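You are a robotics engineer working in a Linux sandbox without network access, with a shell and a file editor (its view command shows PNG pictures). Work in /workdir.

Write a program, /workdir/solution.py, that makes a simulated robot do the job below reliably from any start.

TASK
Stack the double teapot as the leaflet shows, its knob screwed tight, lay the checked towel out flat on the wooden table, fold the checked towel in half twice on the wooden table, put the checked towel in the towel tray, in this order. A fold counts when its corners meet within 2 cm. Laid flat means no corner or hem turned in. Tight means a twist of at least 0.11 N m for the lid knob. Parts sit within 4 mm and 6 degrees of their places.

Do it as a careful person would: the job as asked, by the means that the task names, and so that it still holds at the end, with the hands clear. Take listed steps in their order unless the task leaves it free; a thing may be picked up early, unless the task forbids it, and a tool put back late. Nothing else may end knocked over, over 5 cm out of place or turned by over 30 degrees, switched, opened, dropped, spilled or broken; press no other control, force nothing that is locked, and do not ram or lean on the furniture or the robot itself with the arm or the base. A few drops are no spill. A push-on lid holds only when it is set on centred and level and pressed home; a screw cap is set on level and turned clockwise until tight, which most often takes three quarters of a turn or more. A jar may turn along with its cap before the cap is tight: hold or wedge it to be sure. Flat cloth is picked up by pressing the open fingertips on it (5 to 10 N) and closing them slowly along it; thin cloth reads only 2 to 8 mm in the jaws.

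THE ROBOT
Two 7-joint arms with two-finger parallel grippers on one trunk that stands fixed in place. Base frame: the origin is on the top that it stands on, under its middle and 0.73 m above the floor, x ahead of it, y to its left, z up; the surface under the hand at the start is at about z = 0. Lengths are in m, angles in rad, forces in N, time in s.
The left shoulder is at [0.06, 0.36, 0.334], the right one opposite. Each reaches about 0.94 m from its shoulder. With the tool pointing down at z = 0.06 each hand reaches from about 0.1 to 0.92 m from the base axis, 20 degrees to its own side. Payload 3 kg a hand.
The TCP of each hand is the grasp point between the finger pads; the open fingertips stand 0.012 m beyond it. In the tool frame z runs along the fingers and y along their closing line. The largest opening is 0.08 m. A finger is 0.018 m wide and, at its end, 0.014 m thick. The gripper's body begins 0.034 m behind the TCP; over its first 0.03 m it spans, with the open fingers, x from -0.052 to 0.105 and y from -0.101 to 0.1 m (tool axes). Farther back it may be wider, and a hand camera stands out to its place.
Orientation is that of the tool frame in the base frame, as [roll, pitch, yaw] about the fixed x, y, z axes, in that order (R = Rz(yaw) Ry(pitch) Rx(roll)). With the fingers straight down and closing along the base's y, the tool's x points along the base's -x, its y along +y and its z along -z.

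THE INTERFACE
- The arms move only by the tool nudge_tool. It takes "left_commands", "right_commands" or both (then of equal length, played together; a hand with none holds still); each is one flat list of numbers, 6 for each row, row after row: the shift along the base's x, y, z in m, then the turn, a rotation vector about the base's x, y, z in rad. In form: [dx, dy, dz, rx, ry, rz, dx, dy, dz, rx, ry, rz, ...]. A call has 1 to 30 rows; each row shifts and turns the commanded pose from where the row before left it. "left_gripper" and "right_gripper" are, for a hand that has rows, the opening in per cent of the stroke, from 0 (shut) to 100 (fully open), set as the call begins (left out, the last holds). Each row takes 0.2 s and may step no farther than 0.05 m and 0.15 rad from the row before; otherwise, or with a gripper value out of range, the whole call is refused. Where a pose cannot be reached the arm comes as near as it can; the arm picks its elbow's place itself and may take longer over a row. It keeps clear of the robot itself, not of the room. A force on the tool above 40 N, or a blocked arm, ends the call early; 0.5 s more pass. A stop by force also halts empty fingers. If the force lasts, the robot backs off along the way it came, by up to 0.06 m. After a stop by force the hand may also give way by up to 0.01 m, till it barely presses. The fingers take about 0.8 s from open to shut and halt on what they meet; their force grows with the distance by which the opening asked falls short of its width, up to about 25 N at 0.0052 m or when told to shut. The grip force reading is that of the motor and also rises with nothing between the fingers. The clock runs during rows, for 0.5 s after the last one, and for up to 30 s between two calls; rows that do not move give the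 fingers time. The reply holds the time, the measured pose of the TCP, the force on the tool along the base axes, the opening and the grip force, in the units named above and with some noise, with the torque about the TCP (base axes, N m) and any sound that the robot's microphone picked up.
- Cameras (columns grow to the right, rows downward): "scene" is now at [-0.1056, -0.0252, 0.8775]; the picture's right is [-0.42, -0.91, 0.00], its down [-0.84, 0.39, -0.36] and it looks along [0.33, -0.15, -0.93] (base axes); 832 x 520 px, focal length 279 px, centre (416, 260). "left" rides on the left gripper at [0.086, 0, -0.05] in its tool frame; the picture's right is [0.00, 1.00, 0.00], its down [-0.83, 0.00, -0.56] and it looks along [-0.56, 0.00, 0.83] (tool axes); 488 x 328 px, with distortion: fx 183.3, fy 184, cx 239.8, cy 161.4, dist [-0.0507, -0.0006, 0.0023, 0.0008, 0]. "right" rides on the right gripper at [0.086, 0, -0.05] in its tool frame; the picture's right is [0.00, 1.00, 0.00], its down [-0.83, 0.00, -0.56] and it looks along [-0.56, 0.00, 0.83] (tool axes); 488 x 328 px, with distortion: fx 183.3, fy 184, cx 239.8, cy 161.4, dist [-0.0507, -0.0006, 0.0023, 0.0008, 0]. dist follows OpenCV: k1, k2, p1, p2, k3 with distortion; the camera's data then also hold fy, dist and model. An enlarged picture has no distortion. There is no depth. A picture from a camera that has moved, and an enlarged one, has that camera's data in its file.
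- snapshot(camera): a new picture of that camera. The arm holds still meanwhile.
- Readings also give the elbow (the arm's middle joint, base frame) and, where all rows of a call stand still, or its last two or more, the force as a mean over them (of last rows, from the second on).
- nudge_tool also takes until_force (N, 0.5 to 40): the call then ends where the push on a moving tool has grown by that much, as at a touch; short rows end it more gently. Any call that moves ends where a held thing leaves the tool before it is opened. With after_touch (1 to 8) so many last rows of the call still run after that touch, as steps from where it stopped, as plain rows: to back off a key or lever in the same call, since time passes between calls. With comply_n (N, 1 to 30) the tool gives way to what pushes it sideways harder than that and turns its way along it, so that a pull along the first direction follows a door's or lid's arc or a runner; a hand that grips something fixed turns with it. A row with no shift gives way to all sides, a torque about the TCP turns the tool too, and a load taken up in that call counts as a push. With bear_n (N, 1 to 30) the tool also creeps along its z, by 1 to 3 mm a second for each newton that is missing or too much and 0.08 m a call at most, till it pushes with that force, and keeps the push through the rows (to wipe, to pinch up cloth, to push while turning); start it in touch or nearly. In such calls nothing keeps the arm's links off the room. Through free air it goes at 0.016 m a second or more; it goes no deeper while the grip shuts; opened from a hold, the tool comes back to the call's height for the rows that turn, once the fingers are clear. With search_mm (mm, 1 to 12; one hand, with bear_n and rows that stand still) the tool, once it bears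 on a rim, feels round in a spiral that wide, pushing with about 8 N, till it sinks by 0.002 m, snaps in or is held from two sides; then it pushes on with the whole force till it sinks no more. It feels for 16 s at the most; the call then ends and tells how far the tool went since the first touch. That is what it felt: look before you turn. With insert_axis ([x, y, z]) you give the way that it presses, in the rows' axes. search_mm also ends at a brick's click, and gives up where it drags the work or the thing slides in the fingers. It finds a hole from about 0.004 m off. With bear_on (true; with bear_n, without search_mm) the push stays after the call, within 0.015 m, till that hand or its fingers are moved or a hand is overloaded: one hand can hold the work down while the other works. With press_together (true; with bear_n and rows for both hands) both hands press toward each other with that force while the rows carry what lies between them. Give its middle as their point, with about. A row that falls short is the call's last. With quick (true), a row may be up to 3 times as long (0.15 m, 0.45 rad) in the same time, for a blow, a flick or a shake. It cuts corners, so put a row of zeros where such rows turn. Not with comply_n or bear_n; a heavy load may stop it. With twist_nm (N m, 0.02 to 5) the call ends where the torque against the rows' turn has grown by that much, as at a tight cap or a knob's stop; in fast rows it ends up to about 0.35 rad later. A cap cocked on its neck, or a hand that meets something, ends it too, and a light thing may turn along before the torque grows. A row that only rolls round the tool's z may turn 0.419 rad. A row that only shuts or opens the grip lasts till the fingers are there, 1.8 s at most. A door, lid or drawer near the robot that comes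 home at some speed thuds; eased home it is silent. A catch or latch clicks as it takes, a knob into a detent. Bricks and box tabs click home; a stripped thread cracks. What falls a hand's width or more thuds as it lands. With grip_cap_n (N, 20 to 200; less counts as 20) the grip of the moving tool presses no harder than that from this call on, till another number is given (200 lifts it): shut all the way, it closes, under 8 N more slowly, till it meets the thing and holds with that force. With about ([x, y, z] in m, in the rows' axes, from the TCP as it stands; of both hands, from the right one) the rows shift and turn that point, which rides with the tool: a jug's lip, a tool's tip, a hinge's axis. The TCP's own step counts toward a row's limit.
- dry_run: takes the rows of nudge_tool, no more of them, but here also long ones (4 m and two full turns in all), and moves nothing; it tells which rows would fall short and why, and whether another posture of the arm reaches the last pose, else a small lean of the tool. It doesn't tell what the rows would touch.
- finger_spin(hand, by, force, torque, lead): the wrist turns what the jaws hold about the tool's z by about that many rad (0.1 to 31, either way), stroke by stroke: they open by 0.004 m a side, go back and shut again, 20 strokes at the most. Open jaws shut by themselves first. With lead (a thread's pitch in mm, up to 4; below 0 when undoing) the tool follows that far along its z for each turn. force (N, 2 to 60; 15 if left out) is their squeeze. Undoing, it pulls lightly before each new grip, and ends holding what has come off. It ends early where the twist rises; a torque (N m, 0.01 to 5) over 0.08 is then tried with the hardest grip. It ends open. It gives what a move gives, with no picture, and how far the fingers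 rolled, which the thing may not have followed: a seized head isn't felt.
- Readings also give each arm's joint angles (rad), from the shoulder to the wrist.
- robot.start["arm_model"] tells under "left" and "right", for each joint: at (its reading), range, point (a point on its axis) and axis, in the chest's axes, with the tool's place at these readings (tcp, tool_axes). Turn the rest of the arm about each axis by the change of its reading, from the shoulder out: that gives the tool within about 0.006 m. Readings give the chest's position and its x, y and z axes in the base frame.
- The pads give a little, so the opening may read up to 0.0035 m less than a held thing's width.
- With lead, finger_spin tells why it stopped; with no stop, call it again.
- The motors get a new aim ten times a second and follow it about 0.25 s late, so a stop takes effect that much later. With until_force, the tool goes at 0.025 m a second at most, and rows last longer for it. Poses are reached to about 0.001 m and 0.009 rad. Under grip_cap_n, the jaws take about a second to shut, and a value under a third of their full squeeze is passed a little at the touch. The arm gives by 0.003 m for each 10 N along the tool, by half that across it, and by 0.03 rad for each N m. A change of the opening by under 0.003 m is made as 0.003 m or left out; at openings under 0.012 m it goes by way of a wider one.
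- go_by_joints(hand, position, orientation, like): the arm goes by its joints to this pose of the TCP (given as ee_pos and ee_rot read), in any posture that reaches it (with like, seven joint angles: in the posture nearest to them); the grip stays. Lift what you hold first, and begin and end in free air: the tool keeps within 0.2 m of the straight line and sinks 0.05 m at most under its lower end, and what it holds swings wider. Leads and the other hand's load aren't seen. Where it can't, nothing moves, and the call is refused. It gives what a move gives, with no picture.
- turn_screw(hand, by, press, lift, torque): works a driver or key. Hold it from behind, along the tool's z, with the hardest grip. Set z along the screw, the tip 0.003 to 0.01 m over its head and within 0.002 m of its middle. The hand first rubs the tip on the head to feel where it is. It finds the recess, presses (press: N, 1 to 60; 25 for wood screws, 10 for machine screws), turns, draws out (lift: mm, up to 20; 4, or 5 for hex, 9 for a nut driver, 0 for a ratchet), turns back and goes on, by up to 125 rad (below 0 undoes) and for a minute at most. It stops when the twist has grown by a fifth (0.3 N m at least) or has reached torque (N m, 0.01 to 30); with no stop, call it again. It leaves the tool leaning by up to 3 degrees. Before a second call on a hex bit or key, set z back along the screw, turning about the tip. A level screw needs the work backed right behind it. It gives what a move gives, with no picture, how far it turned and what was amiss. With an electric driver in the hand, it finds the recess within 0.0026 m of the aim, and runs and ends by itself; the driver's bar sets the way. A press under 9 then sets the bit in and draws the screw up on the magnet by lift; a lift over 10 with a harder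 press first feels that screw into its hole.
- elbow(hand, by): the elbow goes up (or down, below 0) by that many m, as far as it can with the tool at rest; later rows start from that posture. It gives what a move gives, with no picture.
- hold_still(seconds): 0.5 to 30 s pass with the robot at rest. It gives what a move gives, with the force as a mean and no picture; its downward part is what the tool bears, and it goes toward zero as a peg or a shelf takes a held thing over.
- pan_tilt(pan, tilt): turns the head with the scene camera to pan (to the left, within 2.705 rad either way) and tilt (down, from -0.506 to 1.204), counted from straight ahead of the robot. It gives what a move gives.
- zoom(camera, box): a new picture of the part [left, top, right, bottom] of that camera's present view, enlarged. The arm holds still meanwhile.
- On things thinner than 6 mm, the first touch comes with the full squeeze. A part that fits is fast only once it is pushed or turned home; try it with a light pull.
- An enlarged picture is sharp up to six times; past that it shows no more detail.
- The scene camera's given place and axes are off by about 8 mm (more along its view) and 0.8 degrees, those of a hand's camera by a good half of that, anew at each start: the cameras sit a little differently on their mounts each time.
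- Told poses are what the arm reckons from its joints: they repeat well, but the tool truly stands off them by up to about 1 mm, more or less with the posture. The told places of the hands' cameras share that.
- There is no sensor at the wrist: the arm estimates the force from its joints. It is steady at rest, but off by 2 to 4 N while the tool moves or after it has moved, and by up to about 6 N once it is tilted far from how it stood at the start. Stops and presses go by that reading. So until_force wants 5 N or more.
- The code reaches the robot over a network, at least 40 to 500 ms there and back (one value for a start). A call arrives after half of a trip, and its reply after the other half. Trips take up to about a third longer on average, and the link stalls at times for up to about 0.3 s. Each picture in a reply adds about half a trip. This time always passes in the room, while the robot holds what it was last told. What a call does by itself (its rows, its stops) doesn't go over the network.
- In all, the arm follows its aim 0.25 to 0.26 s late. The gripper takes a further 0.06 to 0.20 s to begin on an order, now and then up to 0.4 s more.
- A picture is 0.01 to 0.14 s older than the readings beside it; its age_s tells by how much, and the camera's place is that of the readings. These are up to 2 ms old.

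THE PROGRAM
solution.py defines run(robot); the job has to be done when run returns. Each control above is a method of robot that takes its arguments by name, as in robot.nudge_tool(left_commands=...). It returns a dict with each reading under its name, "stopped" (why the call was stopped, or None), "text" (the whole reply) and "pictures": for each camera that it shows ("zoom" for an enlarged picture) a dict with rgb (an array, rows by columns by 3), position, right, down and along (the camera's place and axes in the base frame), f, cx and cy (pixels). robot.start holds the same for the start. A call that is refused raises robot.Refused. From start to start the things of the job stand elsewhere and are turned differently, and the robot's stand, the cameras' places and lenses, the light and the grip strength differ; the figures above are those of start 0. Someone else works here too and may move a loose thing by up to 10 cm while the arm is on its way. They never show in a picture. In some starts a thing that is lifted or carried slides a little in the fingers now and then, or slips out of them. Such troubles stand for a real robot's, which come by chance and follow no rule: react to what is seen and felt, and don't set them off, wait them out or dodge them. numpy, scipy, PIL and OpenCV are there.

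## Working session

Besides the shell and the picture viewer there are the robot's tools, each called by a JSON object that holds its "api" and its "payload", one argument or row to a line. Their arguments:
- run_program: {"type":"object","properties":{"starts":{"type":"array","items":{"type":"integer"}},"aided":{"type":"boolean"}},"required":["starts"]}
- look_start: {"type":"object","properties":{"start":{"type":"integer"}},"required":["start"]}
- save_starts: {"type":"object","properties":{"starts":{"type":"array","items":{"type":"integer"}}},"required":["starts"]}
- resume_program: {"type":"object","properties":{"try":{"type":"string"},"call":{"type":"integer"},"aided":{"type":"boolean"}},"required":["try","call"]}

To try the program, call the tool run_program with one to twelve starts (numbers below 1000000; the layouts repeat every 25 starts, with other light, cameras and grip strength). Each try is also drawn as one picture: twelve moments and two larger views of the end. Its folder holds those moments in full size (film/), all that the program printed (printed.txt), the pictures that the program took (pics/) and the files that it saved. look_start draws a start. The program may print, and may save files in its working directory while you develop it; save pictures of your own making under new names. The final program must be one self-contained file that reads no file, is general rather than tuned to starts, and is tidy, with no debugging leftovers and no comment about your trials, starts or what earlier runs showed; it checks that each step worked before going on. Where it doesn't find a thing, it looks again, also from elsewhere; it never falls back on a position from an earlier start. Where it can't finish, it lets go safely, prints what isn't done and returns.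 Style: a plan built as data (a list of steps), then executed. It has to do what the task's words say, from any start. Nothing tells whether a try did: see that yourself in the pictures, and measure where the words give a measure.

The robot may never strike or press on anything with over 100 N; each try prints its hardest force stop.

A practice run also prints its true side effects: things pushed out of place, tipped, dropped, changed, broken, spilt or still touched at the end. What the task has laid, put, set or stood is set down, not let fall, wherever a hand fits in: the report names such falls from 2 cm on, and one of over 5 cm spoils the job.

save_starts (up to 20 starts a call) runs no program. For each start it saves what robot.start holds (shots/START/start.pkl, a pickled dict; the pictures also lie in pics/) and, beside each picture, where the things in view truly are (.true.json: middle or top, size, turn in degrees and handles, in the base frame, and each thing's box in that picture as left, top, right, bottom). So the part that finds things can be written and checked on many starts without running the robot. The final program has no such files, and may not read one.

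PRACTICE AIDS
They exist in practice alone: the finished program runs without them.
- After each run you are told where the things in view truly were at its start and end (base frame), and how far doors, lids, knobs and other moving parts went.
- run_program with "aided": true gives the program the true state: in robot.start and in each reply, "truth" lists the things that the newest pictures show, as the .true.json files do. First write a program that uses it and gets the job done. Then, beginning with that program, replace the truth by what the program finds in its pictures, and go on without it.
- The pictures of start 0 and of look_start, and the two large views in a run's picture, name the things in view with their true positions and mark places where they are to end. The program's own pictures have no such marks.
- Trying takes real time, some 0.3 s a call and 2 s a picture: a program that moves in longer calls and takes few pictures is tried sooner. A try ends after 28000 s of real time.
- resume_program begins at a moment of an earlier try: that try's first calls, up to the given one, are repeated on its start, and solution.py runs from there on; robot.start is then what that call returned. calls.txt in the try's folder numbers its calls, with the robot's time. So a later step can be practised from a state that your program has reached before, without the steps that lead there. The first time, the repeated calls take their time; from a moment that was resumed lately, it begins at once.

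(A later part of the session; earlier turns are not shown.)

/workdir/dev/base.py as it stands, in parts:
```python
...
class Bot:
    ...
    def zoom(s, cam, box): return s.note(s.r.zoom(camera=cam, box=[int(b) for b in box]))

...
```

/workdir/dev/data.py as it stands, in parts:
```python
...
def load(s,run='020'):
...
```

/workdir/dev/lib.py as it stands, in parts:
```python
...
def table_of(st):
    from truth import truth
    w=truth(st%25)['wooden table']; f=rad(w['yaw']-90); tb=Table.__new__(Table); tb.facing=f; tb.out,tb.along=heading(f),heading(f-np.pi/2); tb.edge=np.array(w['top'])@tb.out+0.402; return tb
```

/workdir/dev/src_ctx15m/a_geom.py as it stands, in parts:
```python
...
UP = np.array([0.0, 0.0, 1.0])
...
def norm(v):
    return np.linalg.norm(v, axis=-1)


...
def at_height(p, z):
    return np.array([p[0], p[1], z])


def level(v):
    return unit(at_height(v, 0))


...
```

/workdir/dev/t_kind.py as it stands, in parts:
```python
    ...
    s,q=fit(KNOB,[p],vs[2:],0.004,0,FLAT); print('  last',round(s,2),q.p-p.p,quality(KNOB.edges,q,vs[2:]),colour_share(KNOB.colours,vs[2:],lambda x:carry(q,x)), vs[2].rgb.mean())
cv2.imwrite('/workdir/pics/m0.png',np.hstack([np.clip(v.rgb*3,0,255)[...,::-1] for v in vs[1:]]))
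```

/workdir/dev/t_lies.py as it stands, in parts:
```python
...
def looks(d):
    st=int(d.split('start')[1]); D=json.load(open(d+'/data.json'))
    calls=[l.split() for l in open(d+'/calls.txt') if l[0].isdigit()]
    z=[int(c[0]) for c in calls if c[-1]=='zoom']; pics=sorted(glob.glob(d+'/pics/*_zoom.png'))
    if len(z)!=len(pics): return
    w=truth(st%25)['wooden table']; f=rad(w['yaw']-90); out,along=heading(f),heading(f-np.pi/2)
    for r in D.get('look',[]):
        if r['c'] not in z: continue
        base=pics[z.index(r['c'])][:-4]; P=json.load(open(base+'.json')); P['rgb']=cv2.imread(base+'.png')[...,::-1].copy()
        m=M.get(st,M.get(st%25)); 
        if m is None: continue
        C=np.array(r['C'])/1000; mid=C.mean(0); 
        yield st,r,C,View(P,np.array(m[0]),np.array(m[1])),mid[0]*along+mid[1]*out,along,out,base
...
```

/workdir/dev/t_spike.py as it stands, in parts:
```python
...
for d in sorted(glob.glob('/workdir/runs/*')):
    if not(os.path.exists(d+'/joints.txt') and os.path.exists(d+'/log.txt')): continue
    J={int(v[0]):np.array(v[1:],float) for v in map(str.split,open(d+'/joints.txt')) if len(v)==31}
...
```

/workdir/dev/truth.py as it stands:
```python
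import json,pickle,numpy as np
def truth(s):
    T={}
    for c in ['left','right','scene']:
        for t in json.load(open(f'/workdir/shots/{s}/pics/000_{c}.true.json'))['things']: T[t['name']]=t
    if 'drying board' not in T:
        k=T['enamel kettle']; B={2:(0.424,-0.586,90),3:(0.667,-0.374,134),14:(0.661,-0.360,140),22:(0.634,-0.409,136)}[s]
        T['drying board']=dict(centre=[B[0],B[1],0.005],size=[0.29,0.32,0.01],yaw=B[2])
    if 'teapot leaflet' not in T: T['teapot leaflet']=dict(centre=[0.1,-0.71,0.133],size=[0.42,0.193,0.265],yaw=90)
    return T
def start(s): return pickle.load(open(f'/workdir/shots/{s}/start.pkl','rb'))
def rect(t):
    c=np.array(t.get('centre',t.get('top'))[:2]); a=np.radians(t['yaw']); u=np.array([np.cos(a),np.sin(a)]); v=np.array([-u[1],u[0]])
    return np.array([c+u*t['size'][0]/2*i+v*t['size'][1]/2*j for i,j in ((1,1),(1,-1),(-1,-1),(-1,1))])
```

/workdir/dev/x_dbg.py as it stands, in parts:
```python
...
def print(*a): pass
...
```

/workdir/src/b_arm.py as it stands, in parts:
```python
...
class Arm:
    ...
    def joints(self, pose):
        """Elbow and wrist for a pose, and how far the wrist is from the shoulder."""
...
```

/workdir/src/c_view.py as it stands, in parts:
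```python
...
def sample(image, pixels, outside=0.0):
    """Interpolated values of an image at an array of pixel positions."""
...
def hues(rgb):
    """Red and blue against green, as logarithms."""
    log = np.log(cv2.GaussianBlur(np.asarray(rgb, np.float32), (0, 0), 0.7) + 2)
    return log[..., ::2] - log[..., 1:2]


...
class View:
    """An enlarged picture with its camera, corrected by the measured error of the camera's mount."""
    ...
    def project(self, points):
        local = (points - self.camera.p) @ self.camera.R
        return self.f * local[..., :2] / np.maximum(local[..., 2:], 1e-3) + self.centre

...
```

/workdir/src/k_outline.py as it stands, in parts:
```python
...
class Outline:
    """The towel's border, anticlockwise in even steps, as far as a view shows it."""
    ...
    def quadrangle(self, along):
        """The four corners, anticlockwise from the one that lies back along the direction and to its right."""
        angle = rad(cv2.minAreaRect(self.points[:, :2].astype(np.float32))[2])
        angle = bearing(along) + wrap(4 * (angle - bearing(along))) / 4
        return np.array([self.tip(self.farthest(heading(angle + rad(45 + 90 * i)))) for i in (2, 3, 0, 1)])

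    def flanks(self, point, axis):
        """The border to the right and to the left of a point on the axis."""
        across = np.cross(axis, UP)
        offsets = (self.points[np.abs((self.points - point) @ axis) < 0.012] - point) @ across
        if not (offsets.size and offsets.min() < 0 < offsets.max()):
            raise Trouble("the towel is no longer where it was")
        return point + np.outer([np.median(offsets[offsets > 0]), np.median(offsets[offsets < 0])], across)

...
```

{"api": "run_program", "payload": {
  "starts": [102,103,110,116,118,113,107,108,114,122,100,117],
  "aided": true
}}

```text
start 102: the program ran to its end; ended at 778 s after 366 calls; force stops 1, the hardest at 40 N; side effects: none; picture: runs/174_start102/film.png
truly, at the start (base frame, m): enamel kettle middle [0.396, -0.524, 0.06], turned 0.0 degrees; enamel teapot middle [0.365, -0.676, 0.05], turned 0.0 degrees; tea strainer middle [0.519, -0.755, 0.032], turned 6.0 degrees; teapot lid middle [0.598, -0.668, 0.026], turned 81.0 degrees; knob collar middle [0.569, -0.51, 0.014], turned -161.0 degrees; lid knob middle [0.58, -0.424, 0.01], turned 43.0 degrees; checked towel middle [0.437, -0.214, 0.01], its own corners [[0.56, -0.355, 0.001], [0.588, -0.083, 0.001], [0.429, -0.217, 0.013], [0.272, -0.336, 0.002]], 59% lying open; wooden table top [0.21, -0.265, 0.0], turned 90.0 degrees; towel tray top [0.352, 0.113, 0.004], turned 65.0 degrees; drying board middle [0.425, -0.586, 0.005], turned 90.0 degrees; teapot leaflet middle [0.091, -0.705, 0.133], turned 93.0 degrees; towel tray middle [0.352, 0.113, 0.015], turned 65.0 degrees
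truly, at the end (base frame, m): enamel kettle middle [0.397, -0.524, 0.06], turned 0.0 degrees; enamel teapot middle [0.399, -0.524, 0.142], turned 1.0 degrees; tea strainer middle [0.394, -0.526, 0.167], turned -10.0 degrees; teapot lid middle [0.393, -0.526, 0.207], turned -28.0 degrees; knob collar middle [0.393, -0.526, 0.213], turned 92.0 degrees; lid knob middle [0.393, -0.526, 0.227], turned -85.0 degrees; checked towel middle [0.366, 0.1, 0.008], its own corners [[0.479, 0.122, 0.01], [0.478, 0.129, 0.005], [0.486, 0.123, 0.005], [0.477, 0.125, 0.01]], 28% lying open; wooden table top [0.21, -0.265, 0.0], turned 90.0 degrees; towel tray top [0.367, 0.106, 0.004], turned 66.0 degrees; jar of coconut middle [0.495, 0.65, 0.033], turned 84.0 degrees; box of cocoa middle [0.38, 0.645, 0.031], turned 84.0 degrees; jar of pudding mix middle [0.515, 0.75, 0.033], turned 88.0 degrees; box of vanilla sugar middle [0.405, 0.75, 0.018], turned 88.0 degrees; box of chocolate drops middle [0.31, 0.74, 0.019], turned 88.0 degrees; towel tray middle [0.367, 0.106, 0.015], turned 66.0 degrees

start 103: the program ran to its end; ended at 108 s after 54 calls; force stops 0; side effects: none; picture: runs/174_start103/film.png
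truly, at the start (base frame, m): enamel kettle middle [0.605, -0.349, 0.06], turned 44.0 degrees; enamel teapot middle [0.751, -0.553, 0.04], turned -140.0 degrees; tea strainer middle [0.862, -0.429, 0.028], turned 155.0 degrees; teapot lid middle [0.804, -0.262, 0.026], turned -2.0 degrees; knob collar middle [0.852, -0.325, 0.011], turned -171.0 degrees; lid knob middle [0.54, -0.245, 0.01], turned -37.0 degrees; checked towel middle [0.377, -0.12, 0.01], its own corners [[0.563, -0.093, 0.001], [0.346, 0.078, 0.001], [0.375, -0.127, 0.012], [0.392, -0.325, 0.002]], 60% lying open; wooden table top [0.301, -0.286, 0.0], turned 135.0 degrees; towel tray top [0.204, 0.082, 0.004], turned 136.0 degrees; teapot leaflet middle [0.462, -0.656, 0.133], turned 127.0 degrees
truly, at the end (base frame, m): enamel kettle middle [0.605, -0.349, 0.06], turned 44.0 degrees; enamel teapot middle [0.751, -0.553, 0.041], turned -140.0 degrees; tea strainer middle [0.862, -0.429, 0.028], turned 155.0 degrees; teapot lid middle [0.808, -0.259, 0.025], turned -6.0 degrees; knob collar middle [0.852, -0.325, 0.011], turned -171.0 degrees; lid knob middle [0.54, -0.245, 0.01], turned -37.0 degrees; checked towel middle [0.377, -0.12, 0.01], its own corners [[0.563, -0.093, 0.001], [0.346, 0.078, 0.001], [0.375, -0.127, 0.012], [0.392, -0.325, 0.002]], 60% lying open; wooden table top [0.301, -0.286, 0.0], turned 135.0 degrees; towel tray top [0.204, 0.082, 0.004], turned 136.0 degrees; drying board middle [0.669, -0.374, 0.005], turned 134.0 degrees

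start 110: the program ran to its end; ended at 772 s after 397 calls; force stops 0; side effects: none; picture: runs/174_start110/film.png
truly, at the start (base frame, m): enamel kettle middle [0.372, -0.518, 0.06], turned 0.0 degrees; enamel teapot middle [0.339, -0.67, 0.05], turned 0.0 degrees; tea strainer middle [0.419, -0.772, 0.028], turned -91.0 degrees; teapot lid middle [0.502, -0.679, 0.03], turned 175.0 degrees; knob collar middle [0.549, -0.342, 0.004], turned -88.0 degrees; lid knob middle [0.525, -0.57, 0.02], turned -174.0 degrees; checked towel middle [0.348, -0.243, 0.01], its own corners [[0.512, -0.335, 0.001], [0.447, -0.069, 0.001], [0.344, -0.247, 0.013], [0.234, -0.414, 0.002]], 60% lying open; wooden table top [0.21, -0.265, 0.0], turned 90.0 degrees; towel tray top [0.362, 0.058, 0.004], turned 86.0 degrees; drying board middle [0.4, -0.58, 0.005], turned 90.0 degrees
truly, at the end (base frame, m): enamel kettle middle [0.372, -0.518, 0.06], turned 0.0 degrees; enamel teapot middle [0.376, -0.519, 0.142], turned 0.0 degrees; tea strainer middle [0.373, -0.52, 0.167], turned -100.0 degrees; teapot lid middle [0.373, -0.52, 0.207], turned 55.0 degrees; knob collar middle [0.372, -0.52, 0.213], turned 126.0 degrees; lid knob middle [0.373, -0.52, 0.227], turned 69.0 degrees; checked towel middle [0.396, 0.052, 0.009], its own corners [[0.495, 0.103, 0.01], [0.491, 0.114, 0.005], [0.502, 0.111, 0.005], [0.493, 0.111, 0.009]], 28% lying open; wooden table top [0.21, -0.265, 0.0], turned 90.0 degrees; towel tray top [0.386, 0.057, 0.004], turned 86.0 degrees; jar of coconut middle [0.495, 0.65, 0.033], turned 84.0 degrees; box of cocoa middle [0.38, 0.645, 0.031], turned 84.0 degrees; jar of pudding mix middle [0.515, 0.75, 0.033], turned 88.0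 degrees; box of vanilla sugar middle [0.405, 0.75, 0.018], turned 88.0 degrees; box of chocolate drops middle [0.31, 0.74, 0.019], turned 88.0 degrees; towel tray middle [0.386, 0.057, 0.015], turned 86.0 degrees

start 116: the program ran to its end; ended at 693 s after 349 calls; force stops 0; side effects: none; picture: runs/174_start116/film.png
truly, at the start (base frame, m): enamel kettle middle [0.374, -0.542, 0.06], turned -178.0 degrees; enamel teapot middle [0.339, -0.753, 0.045], turned -178.0 degrees; tea strainer middle [0.583, -0.676, 0.028], turned -101.0 degrees; teapot lid middle [0.507, -0.758, 0.02], turned 105.0 degrees; knob collar middle [0.566, -0.451, 0.011], turned 56.0 degrees; lid knob middle [0.457, -0.407, 0.01], turned -93.0 degrees; checked towel middle [0.42, -0.221, 0.01], its own corners [[0.557, -0.348, 0.001], [0.556, -0.075, 0.001], [0.413, -0.224, 0.013], [0.269, -0.36, 0.002]], 59% lying open; wooden table top [0.21, -0.265, 0.0], turned 90.0 degrees; towel tray top [0.418, 0.11, 0.004], turned 99.0 degrees; teapot leaflet middle [0.104, -0.727, 0.133], turned 90.0 degrees; towel tray middle [0.418, 0.11, 0.015], turned 99.0 degrees
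truly, at the end (base frame, m): enamel kettle middle [0.375, -0.542, 0.06], turned -179.0 degrees; enamel teapot middle [0.371, -0.542, 0.142], turned 179.0 degrees; tea strainer middle [0.374, -0.542, 0.167], turned -41.0 degrees; teapot lid middle [0.374, -0.54, 0.207], turned 15.0 degrees; knob collar middle [0.374, -0.54, 0.213], turned -84.0 degrees; lid knob middle [0.374, -0.54, 0.227], turned 134.0 degrees; checked towel middle [0.435, 0.105, 0.008], its own corners [[0.517, 0.182, 0.01], [0.519, 0.182, 0.005], [0.532, 0.182, 0.005], [0.516, 0.184, 0.009]], 28% lying open; wooden table top [0.21, -0.265, 0.0], turned 90.0 degrees; towel tray top [0.434, 0.112, 0.004], turned 99.0 degrees; jar of coconut middle [0.495, 0.65, 0.033], turned 84.0 degrees; box of cocoa middle [0.38, 0.645, 0.031], turned 84.0 degrees; jar of pudding mix middle [0.515, 0.75, 0.033], turned 88.0 degrees; box of vanilla sugar middle [0.405, 0.75, 0.018], turned 88.0 degrees; box of chocolate drops middle [0.31, 0.74, 0.019], turned 88.0 degrees; towel tray middle [0.434, 0.112, 0.015], turned 99.0 degrees

start 118: the program ran to its end; ended at 723 s after 419 calls; force stops 10, the hardest at 40 N; side effects: tea board is still touched; check towel is still touched; picture: runs/174_start118/film.png
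truly, at the start (base frame, m): enamel kettle middle [0.581, -0.327, 0.06], turned 43.0 degrees; enamel teapot middle [0.721, -0.509, 0.046], turned 53.0 degrees; tea strainer middle [0.894, -0.39, 0.026], turned -139.0 degrees; teapot lid middle [0.791, -0.29, 0.03], turned 123.0 degrees; knob collar middle [0.739, -0.226, 0.014], turned -129.0 degrees; lid knob middle [0.657, -0.149, 0.02], turned 137.0 degrees; checked towel middle [0.37, -0.15, 0.01], its own corners [[0.557, -0.157, 0.001], [0.377, 0.05, 0.001], [0.367, -0.157, 0.013], [0.346, -0.354, 0.002]], 59% lying open; wooden table top [0.265, -0.251, 0.0], turned 135.0 degrees; towel tray top [0.134, 0.155, 0.004], turned 132.0 degrees; drying board middle [0.645, -0.353, 0.005], turned 133.0 degrees; teapot leaflet middle [0.49, -0.67, 0.133], turned 124.0 degrees
truly, at the end (base frame, m): enamel kettle middle [0.583, -0.327, 0.06], turned 43.0 degrees; enamel teapot middle [0.584, -0.324, 0.141], turned 43.0 degrees; tea strainer middle [0.581, -0.327, 0.166], turned 77.0 degrees; teapot lid middle [0.581, -0.328, 0.206], turned -23.0 degrees; knob collar middle [0.581, -0.328, 0.213], turned 50.0 degrees; lid knob middle [0.581, -0.328, 0.227], turned -16.0 degrees; checked towel middle [0.376, -0.154, 0.008], its own corners [[0.586, -0.19, 0.001], [0.377, 0.05, 0.001], [0.369, -0.158, 0.012], [0.343, -0.357, 0.002]], 65% lying open; wooden table top [0.265, -0.251, 0.0], turned 135.0 degrees; towel tray top [0.134, 0.155, 0.004], turned 132.0 degrees; drying board middle [0.646, -0.354, 0.005], turned 133.0 degrees; teapot leaflet middle [0.49, -0.67, 0.133], turned 124.0 degrees

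start 113: the program ran to its end; ended at 616 s after 336 calls; force stops 2, the hardest at 40 N; side effects: none; picture: runs/174_start113/film.png
truly, at the start (base frame, m): enamel kettle middle [0.523, -0.28, 0.06], turned 45.0 degrees; enamel teapot middle [0.641, -0.428, 0.05], turned 97.0 degrees; tea strainer middle [0.803, -0.372, 0.028], turned -105.0 degrees; teapot lid middle [0.724, -0.264, 0.03], turned -63.0 degrees; knob collar middle [0.405, -0.215, 0.004], turned -166.0 degrees; lid knob middle [0.58, -0.052, 0.01], turned 168.0 degrees; checked towel middle [0.299, -0.07, 0.01], its own corners [[0.485, -0.042, 0.001], [0.267, 0.128, 0.001], [0.297, -0.078, 0.013], [0.314, -0.275, 0.002]], 59% lying open; wooden table top [0.23, -0.216, 0.0], turned 135.0 degrees; towel tray top [0.152, 0.16, 0.004], turned 137.0 degrees; drying board middle [0.587, -0.304, 0.005], turned 135.0 degrees; teapot leaflet middle [0.468, -0.605, 0.133], turned 139.0 degrees
truly, at the end (base frame, m): enamel kettle middle [0.523, -0.28, 0.06], turned 45.0 degrees; enamel teapot middle [0.526, -0.277, 0.142], turned 45.0 degrees; tea strainer middle [0.521, -0.279, 0.167], turned -141.0 degrees; teapot lid middle [0.521, -0.279, 0.207], turned 168.0 degrees; knob collar middle [0.521, -0.279, 0.213], turned 45.0 degrees; lid knob middle [0.521, -0.279, 0.227], turned 19.0 degrees; checked towel middle [0.161, 0.168, 0.01], its own corners [[0.188, 0.276, 0.012], [0.176, 0.281, 0.005], [0.187, 0.289, 0.005], [0.179, 0.276, 0.013]], 27% lying open; wooden table top [0.23, -0.216, 0.0], turned 135.0 degrees; towel tray top [0.162, 0.173, 0.004], turned 137.0 degrees; towel tray middle [0.162, 0.173, 0.015], turned 137.0 degrees

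start 107: the program ran to its end; ended at 510 s after 298 calls; force stops 0; side effects: none; picture: runs/174_start107/film.png
truly, at the start (base frame, m): enamel kettle middle [0.559, -0.315, 0.06], turned 45.0 degrees; enamel teapot middle [0.687, -0.496, 0.048], turned -45.0 degrees; tea strainer middle [0.789, -0.452, 0.028], turned -60.0 degrees; teapot lid middle [0.733, -0.237, 0.03], turned 41.0 degrees; knob collar middle [0.534, -0.108, 0.004], turned -45.0 degrees; lid knob middle [0.559, -0.172, 0.01], turned 62.0 degrees; checked towel middle [0.38, -0.057, 0.01], its own corners [[0.567, -0.04, 0.001], [0.365, 0.138, 0.014], [0.378, -0.066, 0.013], [0.383, -0.262, 0.002]], 60% lying open; wooden table top [0.265, -0.251, 0.0], turned 135.0 degrees; towel tray top [0.191, 0.112, 0.004], turned 135.0 degrees; teapot leaflet middle [0.475, -0.657, 0.133], turned 127.0 degrees; drying board middle [0.622, -0.339, 0.005], turned 135.0 degrees
truly, at the end (base frame, m): enamel kettle middle [0.559, -0.316, 0.06], turned 44.0 degrees; enamel teapot middle [0.561, -0.316, 0.142], turned 41.0 degrees; tea strainer middle [0.558, -0.319, 0.167], turned 84.0 degrees; teapot lid middle [0.557, -0.319, 0.207], turned -26.0 degrees; knob collar middle [0.556, -0.319, 0.213], turned -134.0 degrees; lid knob middle [0.557, -0.319, 0.227], turned -36.0 degrees; checked towel middle [0.385, -0.111, 0.002], its own corners [[0.57, 0.004, 0.006], [0.301, -0.291, 0.001], [0.284, -0.3, 0.001], [0.578, -0.036, 0.002]], 56% lying open; wooden table top [0.265, -0.251, 0.0], turned 135.0 degrees; towel tray top [0.191, 0.112, 0.004], turned 135.0 degrees

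start 108: the program ran to its end; ended at 591 s after 361 calls; force stops 0; side effects: none; picture: runs/174_start108/film.png
truly, at the start (base frame, m): enamel kettle middle [0.559, -0.315, 0.06], turned 45.0 degrees; enamel teapot middle [0.643, -0.446, 0.05], turned 45.0 degrees; tea strainer middle [0.796, -0.44, 0.028], turned -114.0 degrees; teapot lid middle [0.777, -0.231, 0.021], turned -125.0 degrees; knob collar middle [0.536, -0.085, 0.005], turned 112.0 degrees; checked towel middle [0.393, -0.059, 0.01], its own corners [[0.577, -0.021, 0.001], [0.353, 0.137, 0.001], [0.391, -0.066, 0.012], [0.418, -0.262, 0.002]], 59% lying open; wooden table top [0.265, -0.251, 0.0], turned 135.0 degrees; towel tray top [0.192, 0.142, 0.004], turned 139.0 degrees; teapot leaflet middle [0.46, -0.613, 0.133], turned 139.0 degrees; drying board middle [0.622, -0.339, 0.005], turned 135.0 degrees
truly, at the end (base frame, m): enamel kettle middle [0.559, -0.315, 0.06], turned 45.0 degrees; enamel teapot middle [0.56, -0.313, 0.142], turned 44.0 degrees; tea strainer middle [0.556, -0.316, 0.167], turned 40.0 degrees; teapot lid middle [0.555, -0.316, 0.207], turned 121.0 degrees; knob collar middle [0.555, -0.316, 0.213], turned -23.0 degrees; lid knob middle [0.555, -0.316, 0.227], turned 36.0 degrees; checked towel middle [0.201, 0.142, 0.009], its own corners [[0.239, 0.248, 0.007], [0.204, 0.253, 0.005], [0.22, 0.265, 0.005], [0.21, 0.2, 0.007]], 28% lying open; wooden table top [0.265, -0.251, 0.0], turned 135.0 degrees; towel tray top [0.2, 0.152, 0.004], turned 139.0 degrees; towel tray middle [0.2, 0.152, 0.015], turned 139.0 degrees

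start 114: the program ran to its end; ended at 631 s after 356 calls; force stops 2, the hardest at 40 N; side effects: none; picture: runs/174_start114/film.png
truly, at the start (base frame, m): enamel kettle middle [0.596, -0.341, 0.06], turned 50.0 degrees; enamel teapot middle [0.781, -0.502, 0.041], turned 127.0 degrees; tea strainer middle [0.851, -0.335, 0.038], turned -118.0 degrees; teapot lid middle [0.763, -0.209, 0.025], turned 142.0 degrees; knob collar middle [0.487, -0.212, 0.004], turned -83.0 degrees; lid knob middle [0.595, -0.074, 0.01], turned 151.0 degrees; checked towel middle [0.343, -0.101, 0.01], its own corners [[0.531, -0.101, 0.001], [0.344, 0.099, 0.001], [0.341, -0.109, 0.013], [0.328, -0.306, 0.002]], 60% lying open; wooden table top [0.265, -0.251, 0.0], turned 135.0 degrees; towel tray top [0.18, 0.158, 0.004], turned 138.0 degrees; teapot leaflet middle [0.494, -0.611, 0.133], turned 134.0 degrees
truly, at the end (base frame, m): enamel kettle middle [0.596, -0.341, 0.06], turned 50.0 degrees; enamel teapot middle [0.598, -0.34, 0.142], turned 48.0 degrees; tea strainer middle [0.595, -0.343, 0.167], turned 156.0 degrees; teapot lid middle [0.596, -0.342, 0.207], turned 15.0 degrees; knob collar middle [0.595, -0.342, 0.213], turned 147.0 degrees; lid knob middle [0.596, -0.342, 0.227], turned 6.0 degrees; checked towel middle [0.197, 0.166, 0.009], its own corners [[0.21, 0.283, 0.013], [0.207, 0.279, 0.005], [0.214, 0.285, 0.006], [0.21, 0.282, 0.011]], 28% lying open; wooden table top [0.265, -0.251, 0.0], turned 135.0 degrees; towel tray top [0.191, 0.17, 0.004], turned 138.0 degrees; towel tray middle [0.191, 0.17, 0.015], turned 138.0 degrees

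start 122: the program ran to its end; ended at 642 s after 369 calls; force stops 0; side effects: none; picture: runs/174_start122/film.png
truly, at the start (base frame, m): enamel kettle middle [0.57, -0.386, 0.06], turned 46.0 degrees; enamel teapot middle [0.658, -0.515, 0.05], turned 46.0 degrees; tea strainer middle [0.864, -0.374, 0.028], turned 30.0 degrees; teapot lid middle [0.727, -0.338, 0.03], turned 136.0 degrees; knob collar middle [0.816, -0.602, 0.004], turned 1.0 degrees; lid knob middle [0.605, -0.183, 0.01], turned 104.0 degrees; checked towel middle [0.352, -0.211, 0.01], its own corners [[0.537, -0.18, 0.001], [0.318, -0.013, 0.001], [0.351, -0.219, 0.013], [0.37, -0.415, 0.002]], 60% lying open; wooden table top [0.265, -0.322, 0.0], turned 135.0 degrees; towel tray top [0.175, 0.12, 0.004], turned 137.0 degrees; teapot leaflet middle [0.481, -0.71, 0.133], turned 143.0 degrees; drying board middle [0.635, -0.409, 0.005], turned 136.0 degrees
truly, at the end (base frame, m): enamel kettle middle [0.571, -0.386, 0.06], turned 46.0 degrees; enamel teapot middle [0.573, -0.384, 0.142], turned 42.0 degrees; tea strainer middle [0.569, -0.388, 0.167], turned -51.0 degrees; teapot lid middle [0.568, -0.387, 0.207], turned 10.0 degrees; knob collar middle [0.569, -0.387, 0.213], turned -112.0 degrees; lid knob middle [0.568, -0.387, 0.227], turned -22.0 degrees; checked towel middle [0.202, 0.138, 0.009], its own corners [[0.217, 0.253, 0.013], [0.214, 0.249, 0.005], [0.223, 0.256, 0.005], [0.214, 0.253, 0.012]], 28% lying open; wooden table top [0.265, -0.322, 0.0], turned 135.0 degrees; towel tray top [0.189, 0.134, 0.004], turned 137.0 degrees; towel tray middle [0.189, 0.134, 0.015], turned 137.0 degrees

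start 100: the program ran to its end; ended at 540 s after 323 calls; force stops 0; side effects: none; picture: runs/174_start100/film.png
truly, at the start (base frame, m): enamel kettle middle [0.559, -0.315, 0.06], turned 45.0 degrees; enamel teapot middle [0.643, -0.446, 0.05], turned 45.0 degrees; tea strainer middle [0.757, -0.478, 0.028], turned 127.0 degrees; teapot lid middle [0.852, -0.378, 0.02], turned 0.0 degrees; knob collar middle [0.612, -0.112, 0.004], turned 166.0 degrees; lid knob middle [0.751, -0.333, 0.02], turned -158.0 degrees; checked towel middle [0.356, -0.076, 0.01], its own corners [[0.54, -0.034, 0.001], [0.321, 0.109, 0.019], [0.355, -0.083, 0.014], [0.387, -0.279, 0.002]], 59% lying open; wooden table top [0.265, -0.251, 0.0], turned 135.0 degrees; towel tray top [0.182, 0.142, 0.004], turned 123.0 degrees; teapot leaflet middle [0.471, -0.629, 0.133], turned 139.0 degrees; drying board middle [0.622, -0.339, 0.005], turned 135.0 degrees
truly, at the end (base frame, m): enamel kettle middle [0.559, -0.315, 0.06], turned 45.0 degrees; enamel teapot middle [0.56, -0.313, 0.142], turned 40.0 degrees; tea strainer middle [0.557, -0.315, 0.167], turned -174.0 degrees; teapot lid middle [0.556, -0.315, 0.207], turned -71.0 degrees; knob collar middle [0.557, -0.315, 0.213], turned 74.0 degrees; lid knob middle [0.556, -0.315, 0.227], turned 114.0 degrees; checked towel middle [0.424, -0.035, 0.006], its own corners [[0.525, -0.075, 0.016], [0.536, -0.04, 0.001], [0.549, -0.055, 0.001], [0.532, -0.027, 0.01]], 28% lying open; wooden table top [0.265, -0.251, 0.0], turned 135.0 degrees; towel tray top [0.182, 0.142, 0.004], turned 123.0 degrees

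start 117: the program ran to its end; ended at 582 s after 330 calls; force stops 0; side effects: none; picture: runs/174_start117/film.png
truly, at the start (base frame, m): enamel kettle middle [0.559, -0.315, 0.06], turned 45.0 degrees; enamel teapot middle [0.643, -0.446, 0.05], turned 45.0 degrees; tea strainer middle [0.81, -0.436, 0.028], turned 46.0 degrees; teapot lid middle [0.711, -0.206, 0.03], turned -113.0 degrees; knob collar middle [0.843, -0.371, 0.004], turned -67.0 degrees; lid knob middle [0.615, -0.077, 0.01], turned 43.0 degrees; checked towel middle [0.365, -0.117, 0.01], its own corners [[0.553, -0.107, 0.001], [0.354, 0.083, 0.001], [0.363, -0.124, 0.013], [0.361, -0.322, 0.002]], 59% lying open; wooden table top [0.265, -0.251, 0.0], turned 135.0 degrees; towel tray top [0.168, 0.143, 0.004], turned 126.0 degrees; teapot leaflet middle [0.456, -0.652, 0.133], turned 125.0 degrees; drying board middle [0.622, -0.339, 0.005], turned 135.0 degrees
truly, at the end (base frame, m): enamel kettle middle [0.559, -0.315, 0.06], turned 45.0 degrees; enamel teapot middle [0.561, -0.313, 0.142], turned 45.0 degrees; tea strainer middle [0.556, -0.316, 0.167], turned 52.0 degrees; teapot lid middle [0.556, -0.316, 0.207], turned 117.0 degrees; knob collar middle [0.556, -0.316, 0.213], turned -177.0 degrees; lid knob middle [0.556, -0.316, 0.227], turned -84.0 degrees; checked towel middle [0.2, 0.157, 0.008], its own corners [[0.235, 0.268, 0.007], [0.235, 0.264, 0.005], [0.244, 0.265, 0.005], [0.234, 0.269, 0.006]], 28% lying open; wooden table top [0.265, -0.251, 0.0], turned 135.0 degrees; towel tray top [0.186, 0.157, 0.004], turned 126.0 degrees; towel tray middle [0.186, 0.157, 0.015], turned 126.0 degrees
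```

```bash
cd /workdir; ./s3 174
```

```text
100 open1.0 e+1.9 e-3.7 F1[-34,22,6][4,20,0]w146/166 F2:45 F2:48 
   !turn the folded towel  | the towel is not neatly folded twice c299-313
    F2:48 
   !turn the folded towel  | the towel is not neatly folded twice c315-321
   !fold the towel again | the towel is not neatly folded once c321-321
   !fold the towel once | the towel is not lying flat c321-321
   !pull the towel square | the towel is not lying flat c321-321
    F2:48 
   !lay the towel out flat | no short side of the towel lies open c321-323
   
102 open1.0 e+2.7 e+1.0 F1[-2,13,-1][2,8,0]w145/144 F2:11 F2:9 F2:10 TRAY 10
103 
   !move parts that would  | the collar is no longer where it was c16-22
   !move parts that would  | the collar is no longer where it was c26-32
   !move parts that would  | the collar is no longer where it was c36-42
   !move parts that would  | the collar is no longer where it was c46-52
   
107 22   survey collarerr(-0.3 -4.4 12.3) tilt 3/0 open1.0 e+1.3 e-5.4 F1[-34,23,4][6,18,0]w143/163 
   !fold the towel once | the towel is not neatly folded once c248-273
   !fold the towel once | the towel is not lying flat c275-280
   !pull the towel square | the towel is not lying flat c280-280
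    F1[-34,23,4][6,18,0]w144/164 
   !lay the towel out flat | no short side of the towel lies open c280-282
   !lay the towel out flat | no short side of the towel lies open c284-290
   !lay the towel out flat | no short side of the towel lies open c292-298
   
108 21   survey collarerr(-0.6 -4.9 11.1) tilt 4/6 
   !put the strainer in th | stopped in row 1 (right hand): the held thing left the tool; the commanded pose is now the c41-52
    open1.0 e+1.5 e-5.5 F1[-33,21,4][5,19,0]w144/162 F2:61 F2:60 TRAY 65
110 
   !set the teapot on the  | stopped in row 4 (right hand): the held thing left the tool; the commanded pose is now the c16-27
   !put the collar on the  | the collar is no longer where it was c96-102
   !lay the towel out flat | a corner of the towel is not where it should be c214-225
    open1.0 e+2.8 e-3.1 F1[-9,15,3][2,9,0]w145/120 F2:16 F2:13 TRAY 12
113 24   survey strainererr(-6.9 0.9 11.9) tilt 0/0 collarerr(2.9 -3.0 12.7) tilt 28/0 open0.99 e+2.6 e+1.0 F1[-6,16,0][2,9,0]w147/132 F2:16 F2:14 F2:15 TRAY 17
114 
   !lay the towel out flat | the towel is not between the fingers c179-194
    <call 202 meet> open1.0 e+0.9 e-1.9 F1[-1,11,-3][1,7,-1]w146/147 F2:9 F2:7 F2:8 F2:7 TRAY 9
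116 open1.0 e+2.5 e-1.9 F1[-2,13,0][1,9,0]w145/141 F2:12 F2:10 TRAY 16
117 open1.0 e+2.5 e-4.8 F1[-1,11,-1][1,7,-1]w145/146 F2:9 TRAY 10
118 
   !move parts that would  | the strainer is no longer where it was c24-30
   !put the collar on the  | the collar is no longer where it was c137-143
   !put the collar on the  | stopped in row 2 (right hand): the arm was blocked (forearm on something outside); the com c147-171
   !lay the towel out flat | the towel is not between the fingers c275-289
    <call 297 meet> 
   !lay the towel out flat | the towel is not between the fingers c296-315
    <call 323 meet> 
   !lay the towel out flat | the fingers met something above the towel c322-344
    <call 349 meet> 
   !lay the towel out flat | the fingers met something above the towel c348-370
    <call 375 meet> 
   !lay the towel out flat | the fingers met something above the towel c374-395
    <call 400 meet> 
   !lay the towel out flat | the fingers met something above the towel c399-419
   
122 
   !put the lid on the str | the lid is no longer where it was c80-86
    open1.0 e+4.0 e-2.7 F1[-3,13,-1][1,9,0]w145/141 F2:10 F2:8 TRAY 11
```

```bash
cd /workdir; cat > dev/t_ph.py <<'E'
import sys; sys.path.insert(0,'/workdir/dev')
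from t_lies import *
import re
def phase(v,p,across,inward,P=0.0392):
    u=np.arange(-0.04,0.0401,0.001); w=np.arange(-0.01,0.0301,0.002)
    pts=at_height(p,0.002)+u[:,None,None]*across+w[:,None]*inward
    h=sample(hues(v.rgb)[...,0],v.project(pts)).mean(1); h-=h.mean(); z=(h*np.hanning(len(u))*np.exp(2j*np.pi*u/P)).sum()
    return np.angle(z)/2/np.pi*P
def one(d):
    L=list(looks(d)); res=[]
    log=open(d+'/log.txt').read(); m=re.search(r'F1 \[(-?\d+),(-?\d+),-?\d+\] \[(-?\d+),(-?\d+)',log)
    if not m: return res
    prev=None
    for x in L:
        C=x[2]
        if cv2.contourArea(cv2.convexHull(C[:,:2].astype(np.float32)))<0.09:
            if prev is not None: break
            continue
        prev=x
    if prev is None: return res
    st,r,C,v,mid,along,out,base=prev; B=np.array([along,out,UP]); Cw=C@B
    o=Outline(table_of(st),v,mid,0.33); q=o.quadrangle(along); Ct=Cw[[norm(Cw-p).argmin() for p in q]]
    s=d.split('/')[-1]+' F1 %s,%s'%(m.group(1),m.group(3))
    for a,b,sg in((0,1,1),(2,3,-1)):
        across=level(q[b]-q[a]); inward=np.cross(UP,across); pm=(q[a]+q[b])/2; tm=(Ct[a]+Ct[b])/2; A=across*sg
        ph=phase(v,tm+0.017*inward,A,inward)
        s+=' | mid-true %+.1f corners %+.0f %+.0f stripe-true %+.1f'%(1000*(pm-tm)@A,1000*(q[a]-Ct[a])@A,1000*(q[b]-Ct[b])@A,1000*ph)
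    ax=level(q[2]+q[3]-q[0]-q[1]); A=np.cross(ax,UP); c=q.mean(0)
    s+=' | flank-stripe '+' '.join('%+.1f'%(1000*phase(v,o.flanks(c+k*ax,ax).mean(0)-0.01*ax,A,ax)) for k in(-0.15,-0.07,0,0.07,0.15))
    return [s]
if __name__=='__main__':
    ds=[os.path.dirname(f) for a in sys.argv[1:] for f in sorted(glob.glob('/workdir/runs/%s_*/data.json'%a))]
    for r in sum(Pool(2).map(one,ds),[]): print(r)
E
python dev/t_ph.py 171 174
```

```text
171_start106 F1 -34,4 | mid-true +0.3 corners -1 +1 stripe-true +10.2 | mid-true -5.3 corners -6 -5 stripe-true +3.1 | flank-stripe +9.6 +11.0 +8.7 +8.4 +8.8
171_start107 F1 -2,2 | mid-true -0.8 corners -0 -1 stripe-true +8.5 | mid-true +3.0 corners +6 +1 stripe-true +12.3 | flank-stripe +8.9 +9.8 +7.9 +7.6 +8.1
171_start111 F1 -2,2 | mid-true +2.2 corners +2 +2 stripe-true +11.0 | mid-true +2.7 corners +5 +1 stripe-true +12.4 | flank-stripe +9.2 +10.0 +8.0 +8.3 +7.9
171_start115 F1 -2,1 | mid-true +2.2 corners +2 +3 stripe-true +11.0 | mid-true +5.6 corners +8 +3 stripe-true +15.0 | flank-stripe +9.1 +9.9 +7.9 +8.3 +7.8
171_start117 F1 -2,4 | mid-true +2.2 corners +2 +3 stripe-true +11.1 | mid-true -2.0 corners -0 -4 stripe-true +9.1 | flank-stripe +9.4 +9.6 +7.9 +8.8 +9.3
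171_start120 F1 -3,3 | mid-true +1.2 corners +1 +1 stripe-true +11.0 | mid-true -0.3 corners -1 +0 stripe-true +7.5 | flank-stripe +8.9 +9.0 +8.0 +9.9 +9.9
171_start121 F1 -3,0 | mid-true +2.3 corners +3 +1 stripe-true +11.0 | mid-true -3.8 corners -2 -6 stripe-true +7.3 | flank-stripe +9.3 +10.1 +8.0 +8.3 +9.1
174_start100 F1 -34,4 | mid-true +0.4 corners -0 +1 stripe-true +9.3 | mid-true -5.1 corners -2 -8 stripe-true +6.5 | flank-stripe +8.8 +9.9 +8.2 +7.9 +10.3
174_start102 F1 -2,2 | mid-true +0.5 corners -0 +1 stripe-true +10.0 | mid-true +3.3 corners +5 +1 stripe-true +12.5 | flank-stripe +8.7 +10.0 +8.6 +9.1 +8.8
174_start107 F1 -34,6 | mid-true -0.1 corners -0 +0 stripe-true +9.8 | mid-true -3.0 corners -4 -2 stripe-true +9.6 | flank-stripe +9.8 +10.2 +7.6 +9.0 +9.3
174_start108 F1 -33,5 | mid-true -0.2 corners -0 +0 stripe-true +9.4 | mid-true -3.0 corners -5 -1 stripe-true +10.3 | flank-stripe +10.0 +9.6 +9.1 +9.4 +8.8
174_start110 F1 -9,2 | mid-true +2.6 corners +2 +3 stripe-true +12.9 | mid-true +4.2 corners +3 +5 stripe-true +16.0 | flank-stripe +9.5 +10.2 +7.7 +8.6 +9.0
174_start113 F1 -6,2 | mid-true +0.7 corners -0 +2 stripe-true +9.8 | mid-true +2.6 corners +5 +0 stripe-true +11.7 | flank-stripe +8.1 +8.6 +8.0 +10.1 +8.3
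174_start114 F1 -1,1 | mid-true -0.2 corners +0 -0 stripe-true +10.0 | mid-true -0.1 corners -1 +0 stripe-true +8.0 | flank-stripe +9.3 +10.5 +8.4 +9.9 +9.2
174_start116 F1 -2,1 | mid-true +1.2 corners +1 +2 stripe-true +11.4 | mid-true -0.1 corners +0 -0 stripe-true +9.8 | flank-stripe +9.2 +10.9 +8.6 +8.0 +8.0
174_start117 F1 -1,1 | mid-true +0.5 corners +0 +1 stripe-true +11.3 | mid-true -3.1 corners -4 -2 stripe-true +9.4 | flank-stripe +10.1 +9.7 +8.2 +9.4 +8.3
174_start122 F1 -3,1 | mid-true +2.2 corners +1 +3 stripe-true +11.5 | mid-true -1.8 corners -1 -3 stripe-true +8.8 | flank-stripe +9.3 +9.9 +7.8 +8.0 +8.5
```

```bash
cd /workdir; python - <<'E'
import json,numpy as np,glob
for s in (107,108,114,117,122,102,110):
    for f in sorted(glob.glob('runs/*_start%d/mount.json'%s)): print(f.split('/')[1],np.round(1000*np.array(json.load(open(f))[0]),1))
for r in ('171_start107','174_start107'):
    P=json.load(open(sorted(glob.glob('runs/%s/pics/*zoom.json'%r))[-1])); print({k:v for k,v in P.items() if k in('age_s','f','cx','cy')})
E
sed -i 's/        m=M.get(st,M.get(st%25)); /        m=json.load(open(d+"\/mount.json")) if os.path.exists(d+"\/mount.json") else M.get(st,M.get(st%25))/' dev/t_lies.py; python dev/t_ph.py 171 174 | cut -c1-135
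```

```text
171_start107 [-0.2 -1.2  0.7 11.1  6.5  1.9]
174_start107 [-0.2 -1.8  0.6  7.7  6.3  3.7]
171_start108 [ 5.2 -2.7 -4.7  2.6  4.  -2.4]
174_start108 [ 5.9 -2.5 -4.7  3.1 -0.7  3. ]
171_start114 [-3.  -5.5 -2.6 -4.1 -6.3  0.4]
174_start114 [-4.1 -5.5 -2.7 -3.8 -0.1 -3.1]
171_start117 [ 1.6  1.4  0.7 -0.2  1.  -7.2]
174_start117 [ 1.7  1.3  0.7 -0.8  0.2 -7.2]
171_start122 [-4.7 -0.9  5.2  3.1  9.7 -3.6]
174_start122 [-3.7 -0.6  4.9  4.2  5.3 -5.2]
112_start102 [  0.1  -2.3 -10.8 -12.1  -2.5  -8.4]
174_start102 [  0.2  -2.1 -10.5 -11.   -3.5  -7.4]
112_start110 [ 2.3  0.7 -3.3  2.  16.5  2.8]
174_start110 [ 2.7  0.8 -3.4  1.9 12.6  4.5]
{'f': 266.2, 'cx': 244.5, 'cy': 242.9, 'age_s': 0.029}
{'f': 264.7, 'cx': 245.4, 'cy': 244.4, 'age_s': 0.026}
171_start106 F1 -34,4 | mid-true +0.3 corners -1 +1 stripe-true +10.2 | mid-true -5.3 corners -6 -5 stripe-true +3.1 | flank-stripe +9.
171_start107 F1 -2,2 | mid-true -0.4 corners -1 -0 stripe-true +8.8 | mid-true +2.8 corners +5 +0 stripe-true +11.7 | flank-stripe +9.0
171_start111 F1 -2,2 | mid-true +2.2 corners +2 +2 stripe-true +11.0 | mid-true +2.7 corners +5 +1 stripe-true +12.4 | flank-stripe +9.
171_start115 F1 -2,1 | mid-true +2.2 corners +2 +3 stripe-true +11.0 | mid-true +5.6 corners +8 +3 stripe-true +15.0 | flank-stripe +9.
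171_start117 F1 -2,4 | mid-true +1.7 corners +1 +2 stripe-true +10.9 | mid-true -1.7 corners +1 -4 stripe-true +8.8 | flank-stripe +9.5
171_start120 F1 -3,3 | mid-true +1.2 corners +1 +1 stripe-true +11.0 | mid-true -0.3 corners -1 +0 stripe-true +7.5 | flank-stripe +8.9
171_start121 F1 -3,0 | mid-true +2.3 corners +3 +1 stripe-true +11.0 | mid-true -3.8 corners -2 -6 stripe-true +7.3 | flank-stripe +9.3
174_start100 F1 -34,4 | mid-true +0.4 corners -0 +1 stripe-true +9.3 | mid-true -5.1 corners -2 -8 stripe-true +6.5 | flank-stripe +8.8
174_start102 F1 -2,2 | mid-true +0.5 corners -0 +1 stripe-true +10.0 | mid-true +3.3 corners +5 +1 stripe-true +12.5 | flank-stripe +8.
174_start107 F1 -34,6 | mid-true -0.1 corners -0 +0 stripe-true +9.8 | mid-true -3.0 corners -4 -2 stripe-true +9.6 | flank-stripe +9.8
174_start108 F1 -33,5 | mid-true -0.2 corners -0 +0 stripe-true +9.4 | mid-true -3.0 corners -5 -1 stripe-true +10.3 | flank-stripe +10
174_start110 F1 -9,2 | mid-true +2.6 corners +2 +3 stripe-true +12.9 | mid-true +4.2 corners +3 +5 stripe-true +16.0 | flank-stripe +9.
174_start113 F1 -6,2 | mid-true +0.7 corners -0 +2 stripe-true +9.8 | mid-true +2.6 corners +5 +0 stripe-true +11.7 | flank-stripe +8.1
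174_start114 F1 -1,1 | mid-true -0.2 corners +0 -0 stripe-true +10.0 | mid-true -0.1 corners -1 +0 stripe-true +8.0 | flank-stripe +9.3
174_start116 F1 -2,1 | mid-true +1.2 corners +1 +2 stripe-true +11.4 | mid-true -0.1 corners +0 -0 stripe-true +9.8 | flank-stripe +9.2
174_start117 F1 -1,1 | mid-true +0.5 corners +0 +1 stripe-true +11.3 | mid-true -3.1 corners -4 -2 stripe-true +9.4 | flank-stripe +10.
174_start122 F1 -3,1 | mid-true +2.2 corners +1 +3 stripe-true +11.5 | mid-true -1.8 corners -1 -3 stripe-true +8.8 | flank-stripe +9.3
```

```bash
cd /workdir; cat > dev/t_ph2.py <<'E'
import sys; sys.path.insert(0,'/workdir/dev')
from t_ph import *
ims=[]
def one(d):
    L=list(looks(d))
    log=open(d+'/log.txt').read(); m=re.search(r'F1 \[(-?\d+),(-?\d+),-?\d+\] \[(-?\d+),(-?\d+)',log); es=re.findall(r' e([+-][\d.]+)',log)
    prev=None
    for x in L:
        if cv2.contourArea(cv2.convexHull(x[2][:,:2].astype(np.float32)))<0.09:
            if prev is not None: break
            continue
        prev=x
    if prev is None or len(es)<2: return []
    st,r,C,v,mid,along,out,base=prev; B=np.array([along,out,UP]); Cw=C@B
    o=Outline(table_of(st),v,mid,0.33); q=o.quadrangle(along)
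    ax=level(q[2]+q[3]-q[0]-q[1]); A=np.cross(ax,UP); c=q.mean(0)
    delta=np.mean([phase(v,o.flanks(c+k*ax,ax).mean(0)-0.01*ax,A,ax) for k in(-0.15,-0.07,0,0.07,0.15)])
    pics=sorted(glob.glob(d+'/pics/*_zoom.png')); nb=pics[pics.index(base+'.png')+1][:-4]
    P=json.load(open(nb+'.json')); P['rgb']=cv2.imread(nb+'.png')[...,::-1].copy(); mm=json.load(open(d+'/mount.json')) if os.path.exists(d+'/mount.json') else M[st]; w=View(P,np.array(mm[0]),np.array(mm[1]))
    J=np.array([l.split() for l in open(d+'/joints.txt')],float); J=J[(J[:,0]>r['c'])&(J[:,28]<0.004)][0]; R=J[18:21]; Lp=J[15:18]
    ph=phase(w,R-0.015*ax,A,-ax); ph0=phase(v,R-0.015*ax,A,-ax); phn=phase(v,Lp,A,ax)
    ims.append(cv2.resize(P['rgb'],(244,164)))
    return ['%s F1 %s e %s %s delta %.1f far(close) %+.1f far(over) %+.1f near(over) %+.1f'%(d.split('/')[-1],m.group(1,3) if m else '-',es[0],es[1],1000*delta,1000*(delta-ph),1000*(delta-ph0),1000*(delta-phn))]
ds=[os.path.dirname(f) for a in sys.argv[1:] for f in sorted(glob.glob('/workdir/runs/%s_*/data.json'%a))]
for d in ds:
    try:
        for r in one(d): print(r)
    except Exception as e: print(d,repr(e)[:80])
cv2.imwrite('/workdir/pics/m0.png',np.hstack(ims[:4])[...,::-1])
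E
python dev/t_ph2.py 171 174
```

```text
/workdir/runs/171_start106 IndexError('index 0 is out of bounds for axis 0 with size 0')
/workdir/runs/171_start107 IndexError('index 0 is out of bounds for axis 0 with size 0')
/workdir/runs/171_start111 IndexError('index 0 is out of bounds for axis 0 with size 0')
/workdir/runs/171_start114 IndexError('index 0 is out of bounds for axis 0 with size 0')
/workdir/runs/171_start115 IndexError('index 0 is out of bounds for axis 0 with size 0')
/workdir/runs/171_start117 IndexError('index 0 is out of bounds for axis 0 with size 0')
/workdir/runs/171_start120 IndexError('index 0 is out of bounds for axis 0 with size 0')
/workdir/runs/171_start121 IndexError('index 0 is out of bounds for axis 0 with size 0')
/workdir/runs/171_start122 IndexError('index 0 is out of bounds for axis 0 with size 0')
/workdir/runs/174_start100 IndexError('index 0 is out of bounds for axis 0 with size 0')
/workdir/runs/174_start102 IndexError('index 0 is out of bounds for axis 0 with size 0')
/workdir/runs/174_start107 IndexError('index 0 is out of bounds for axis 0 with size 0')
/workdir/runs/174_start108 IndexError('index 0 is out of bounds for axis 0 with size 0')
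/workdir/runs/174_start110 IndexError('index 0 is out of bounds for axis 0 with size 0')
/workdir/runs/174_start113 IndexError('index 0 is out of bounds for axis 0 with size 0')
/workdir/runs/174_start114 IndexError('index 0 is out of bounds for axis 0 with size 0')
/workdir/runs/174_start116 IndexError('index 0 is out of bounds for axis 0 with size 0')
/workdir/runs/174_start117 IndexError('index 0 is out of bounds for axis 0 with size 0')
/workdir/runs/174_start122 IndexError('index 0 is out of bounds for axis 0 with size 0')Traceback (most recent call last):
  File "/workdir/dev/t_ph2.py", line 29, in <module>
    cv2.imwrite('/workdir/pics/m0.png',np.hstack(ims[:4])[...,::-1])
                                       ~~~~~~~~~^^^^^^^^^
    return _nx.concatenate(arrs, 1, dtype=dtype, casting=casting)
           ~~~~~~~~~~~~~~~^^^^^^^^^^^^^^^^^^^^^^^^^^^^^^^^^^^^^^^
ValueError: need at least one array to concatenate
```

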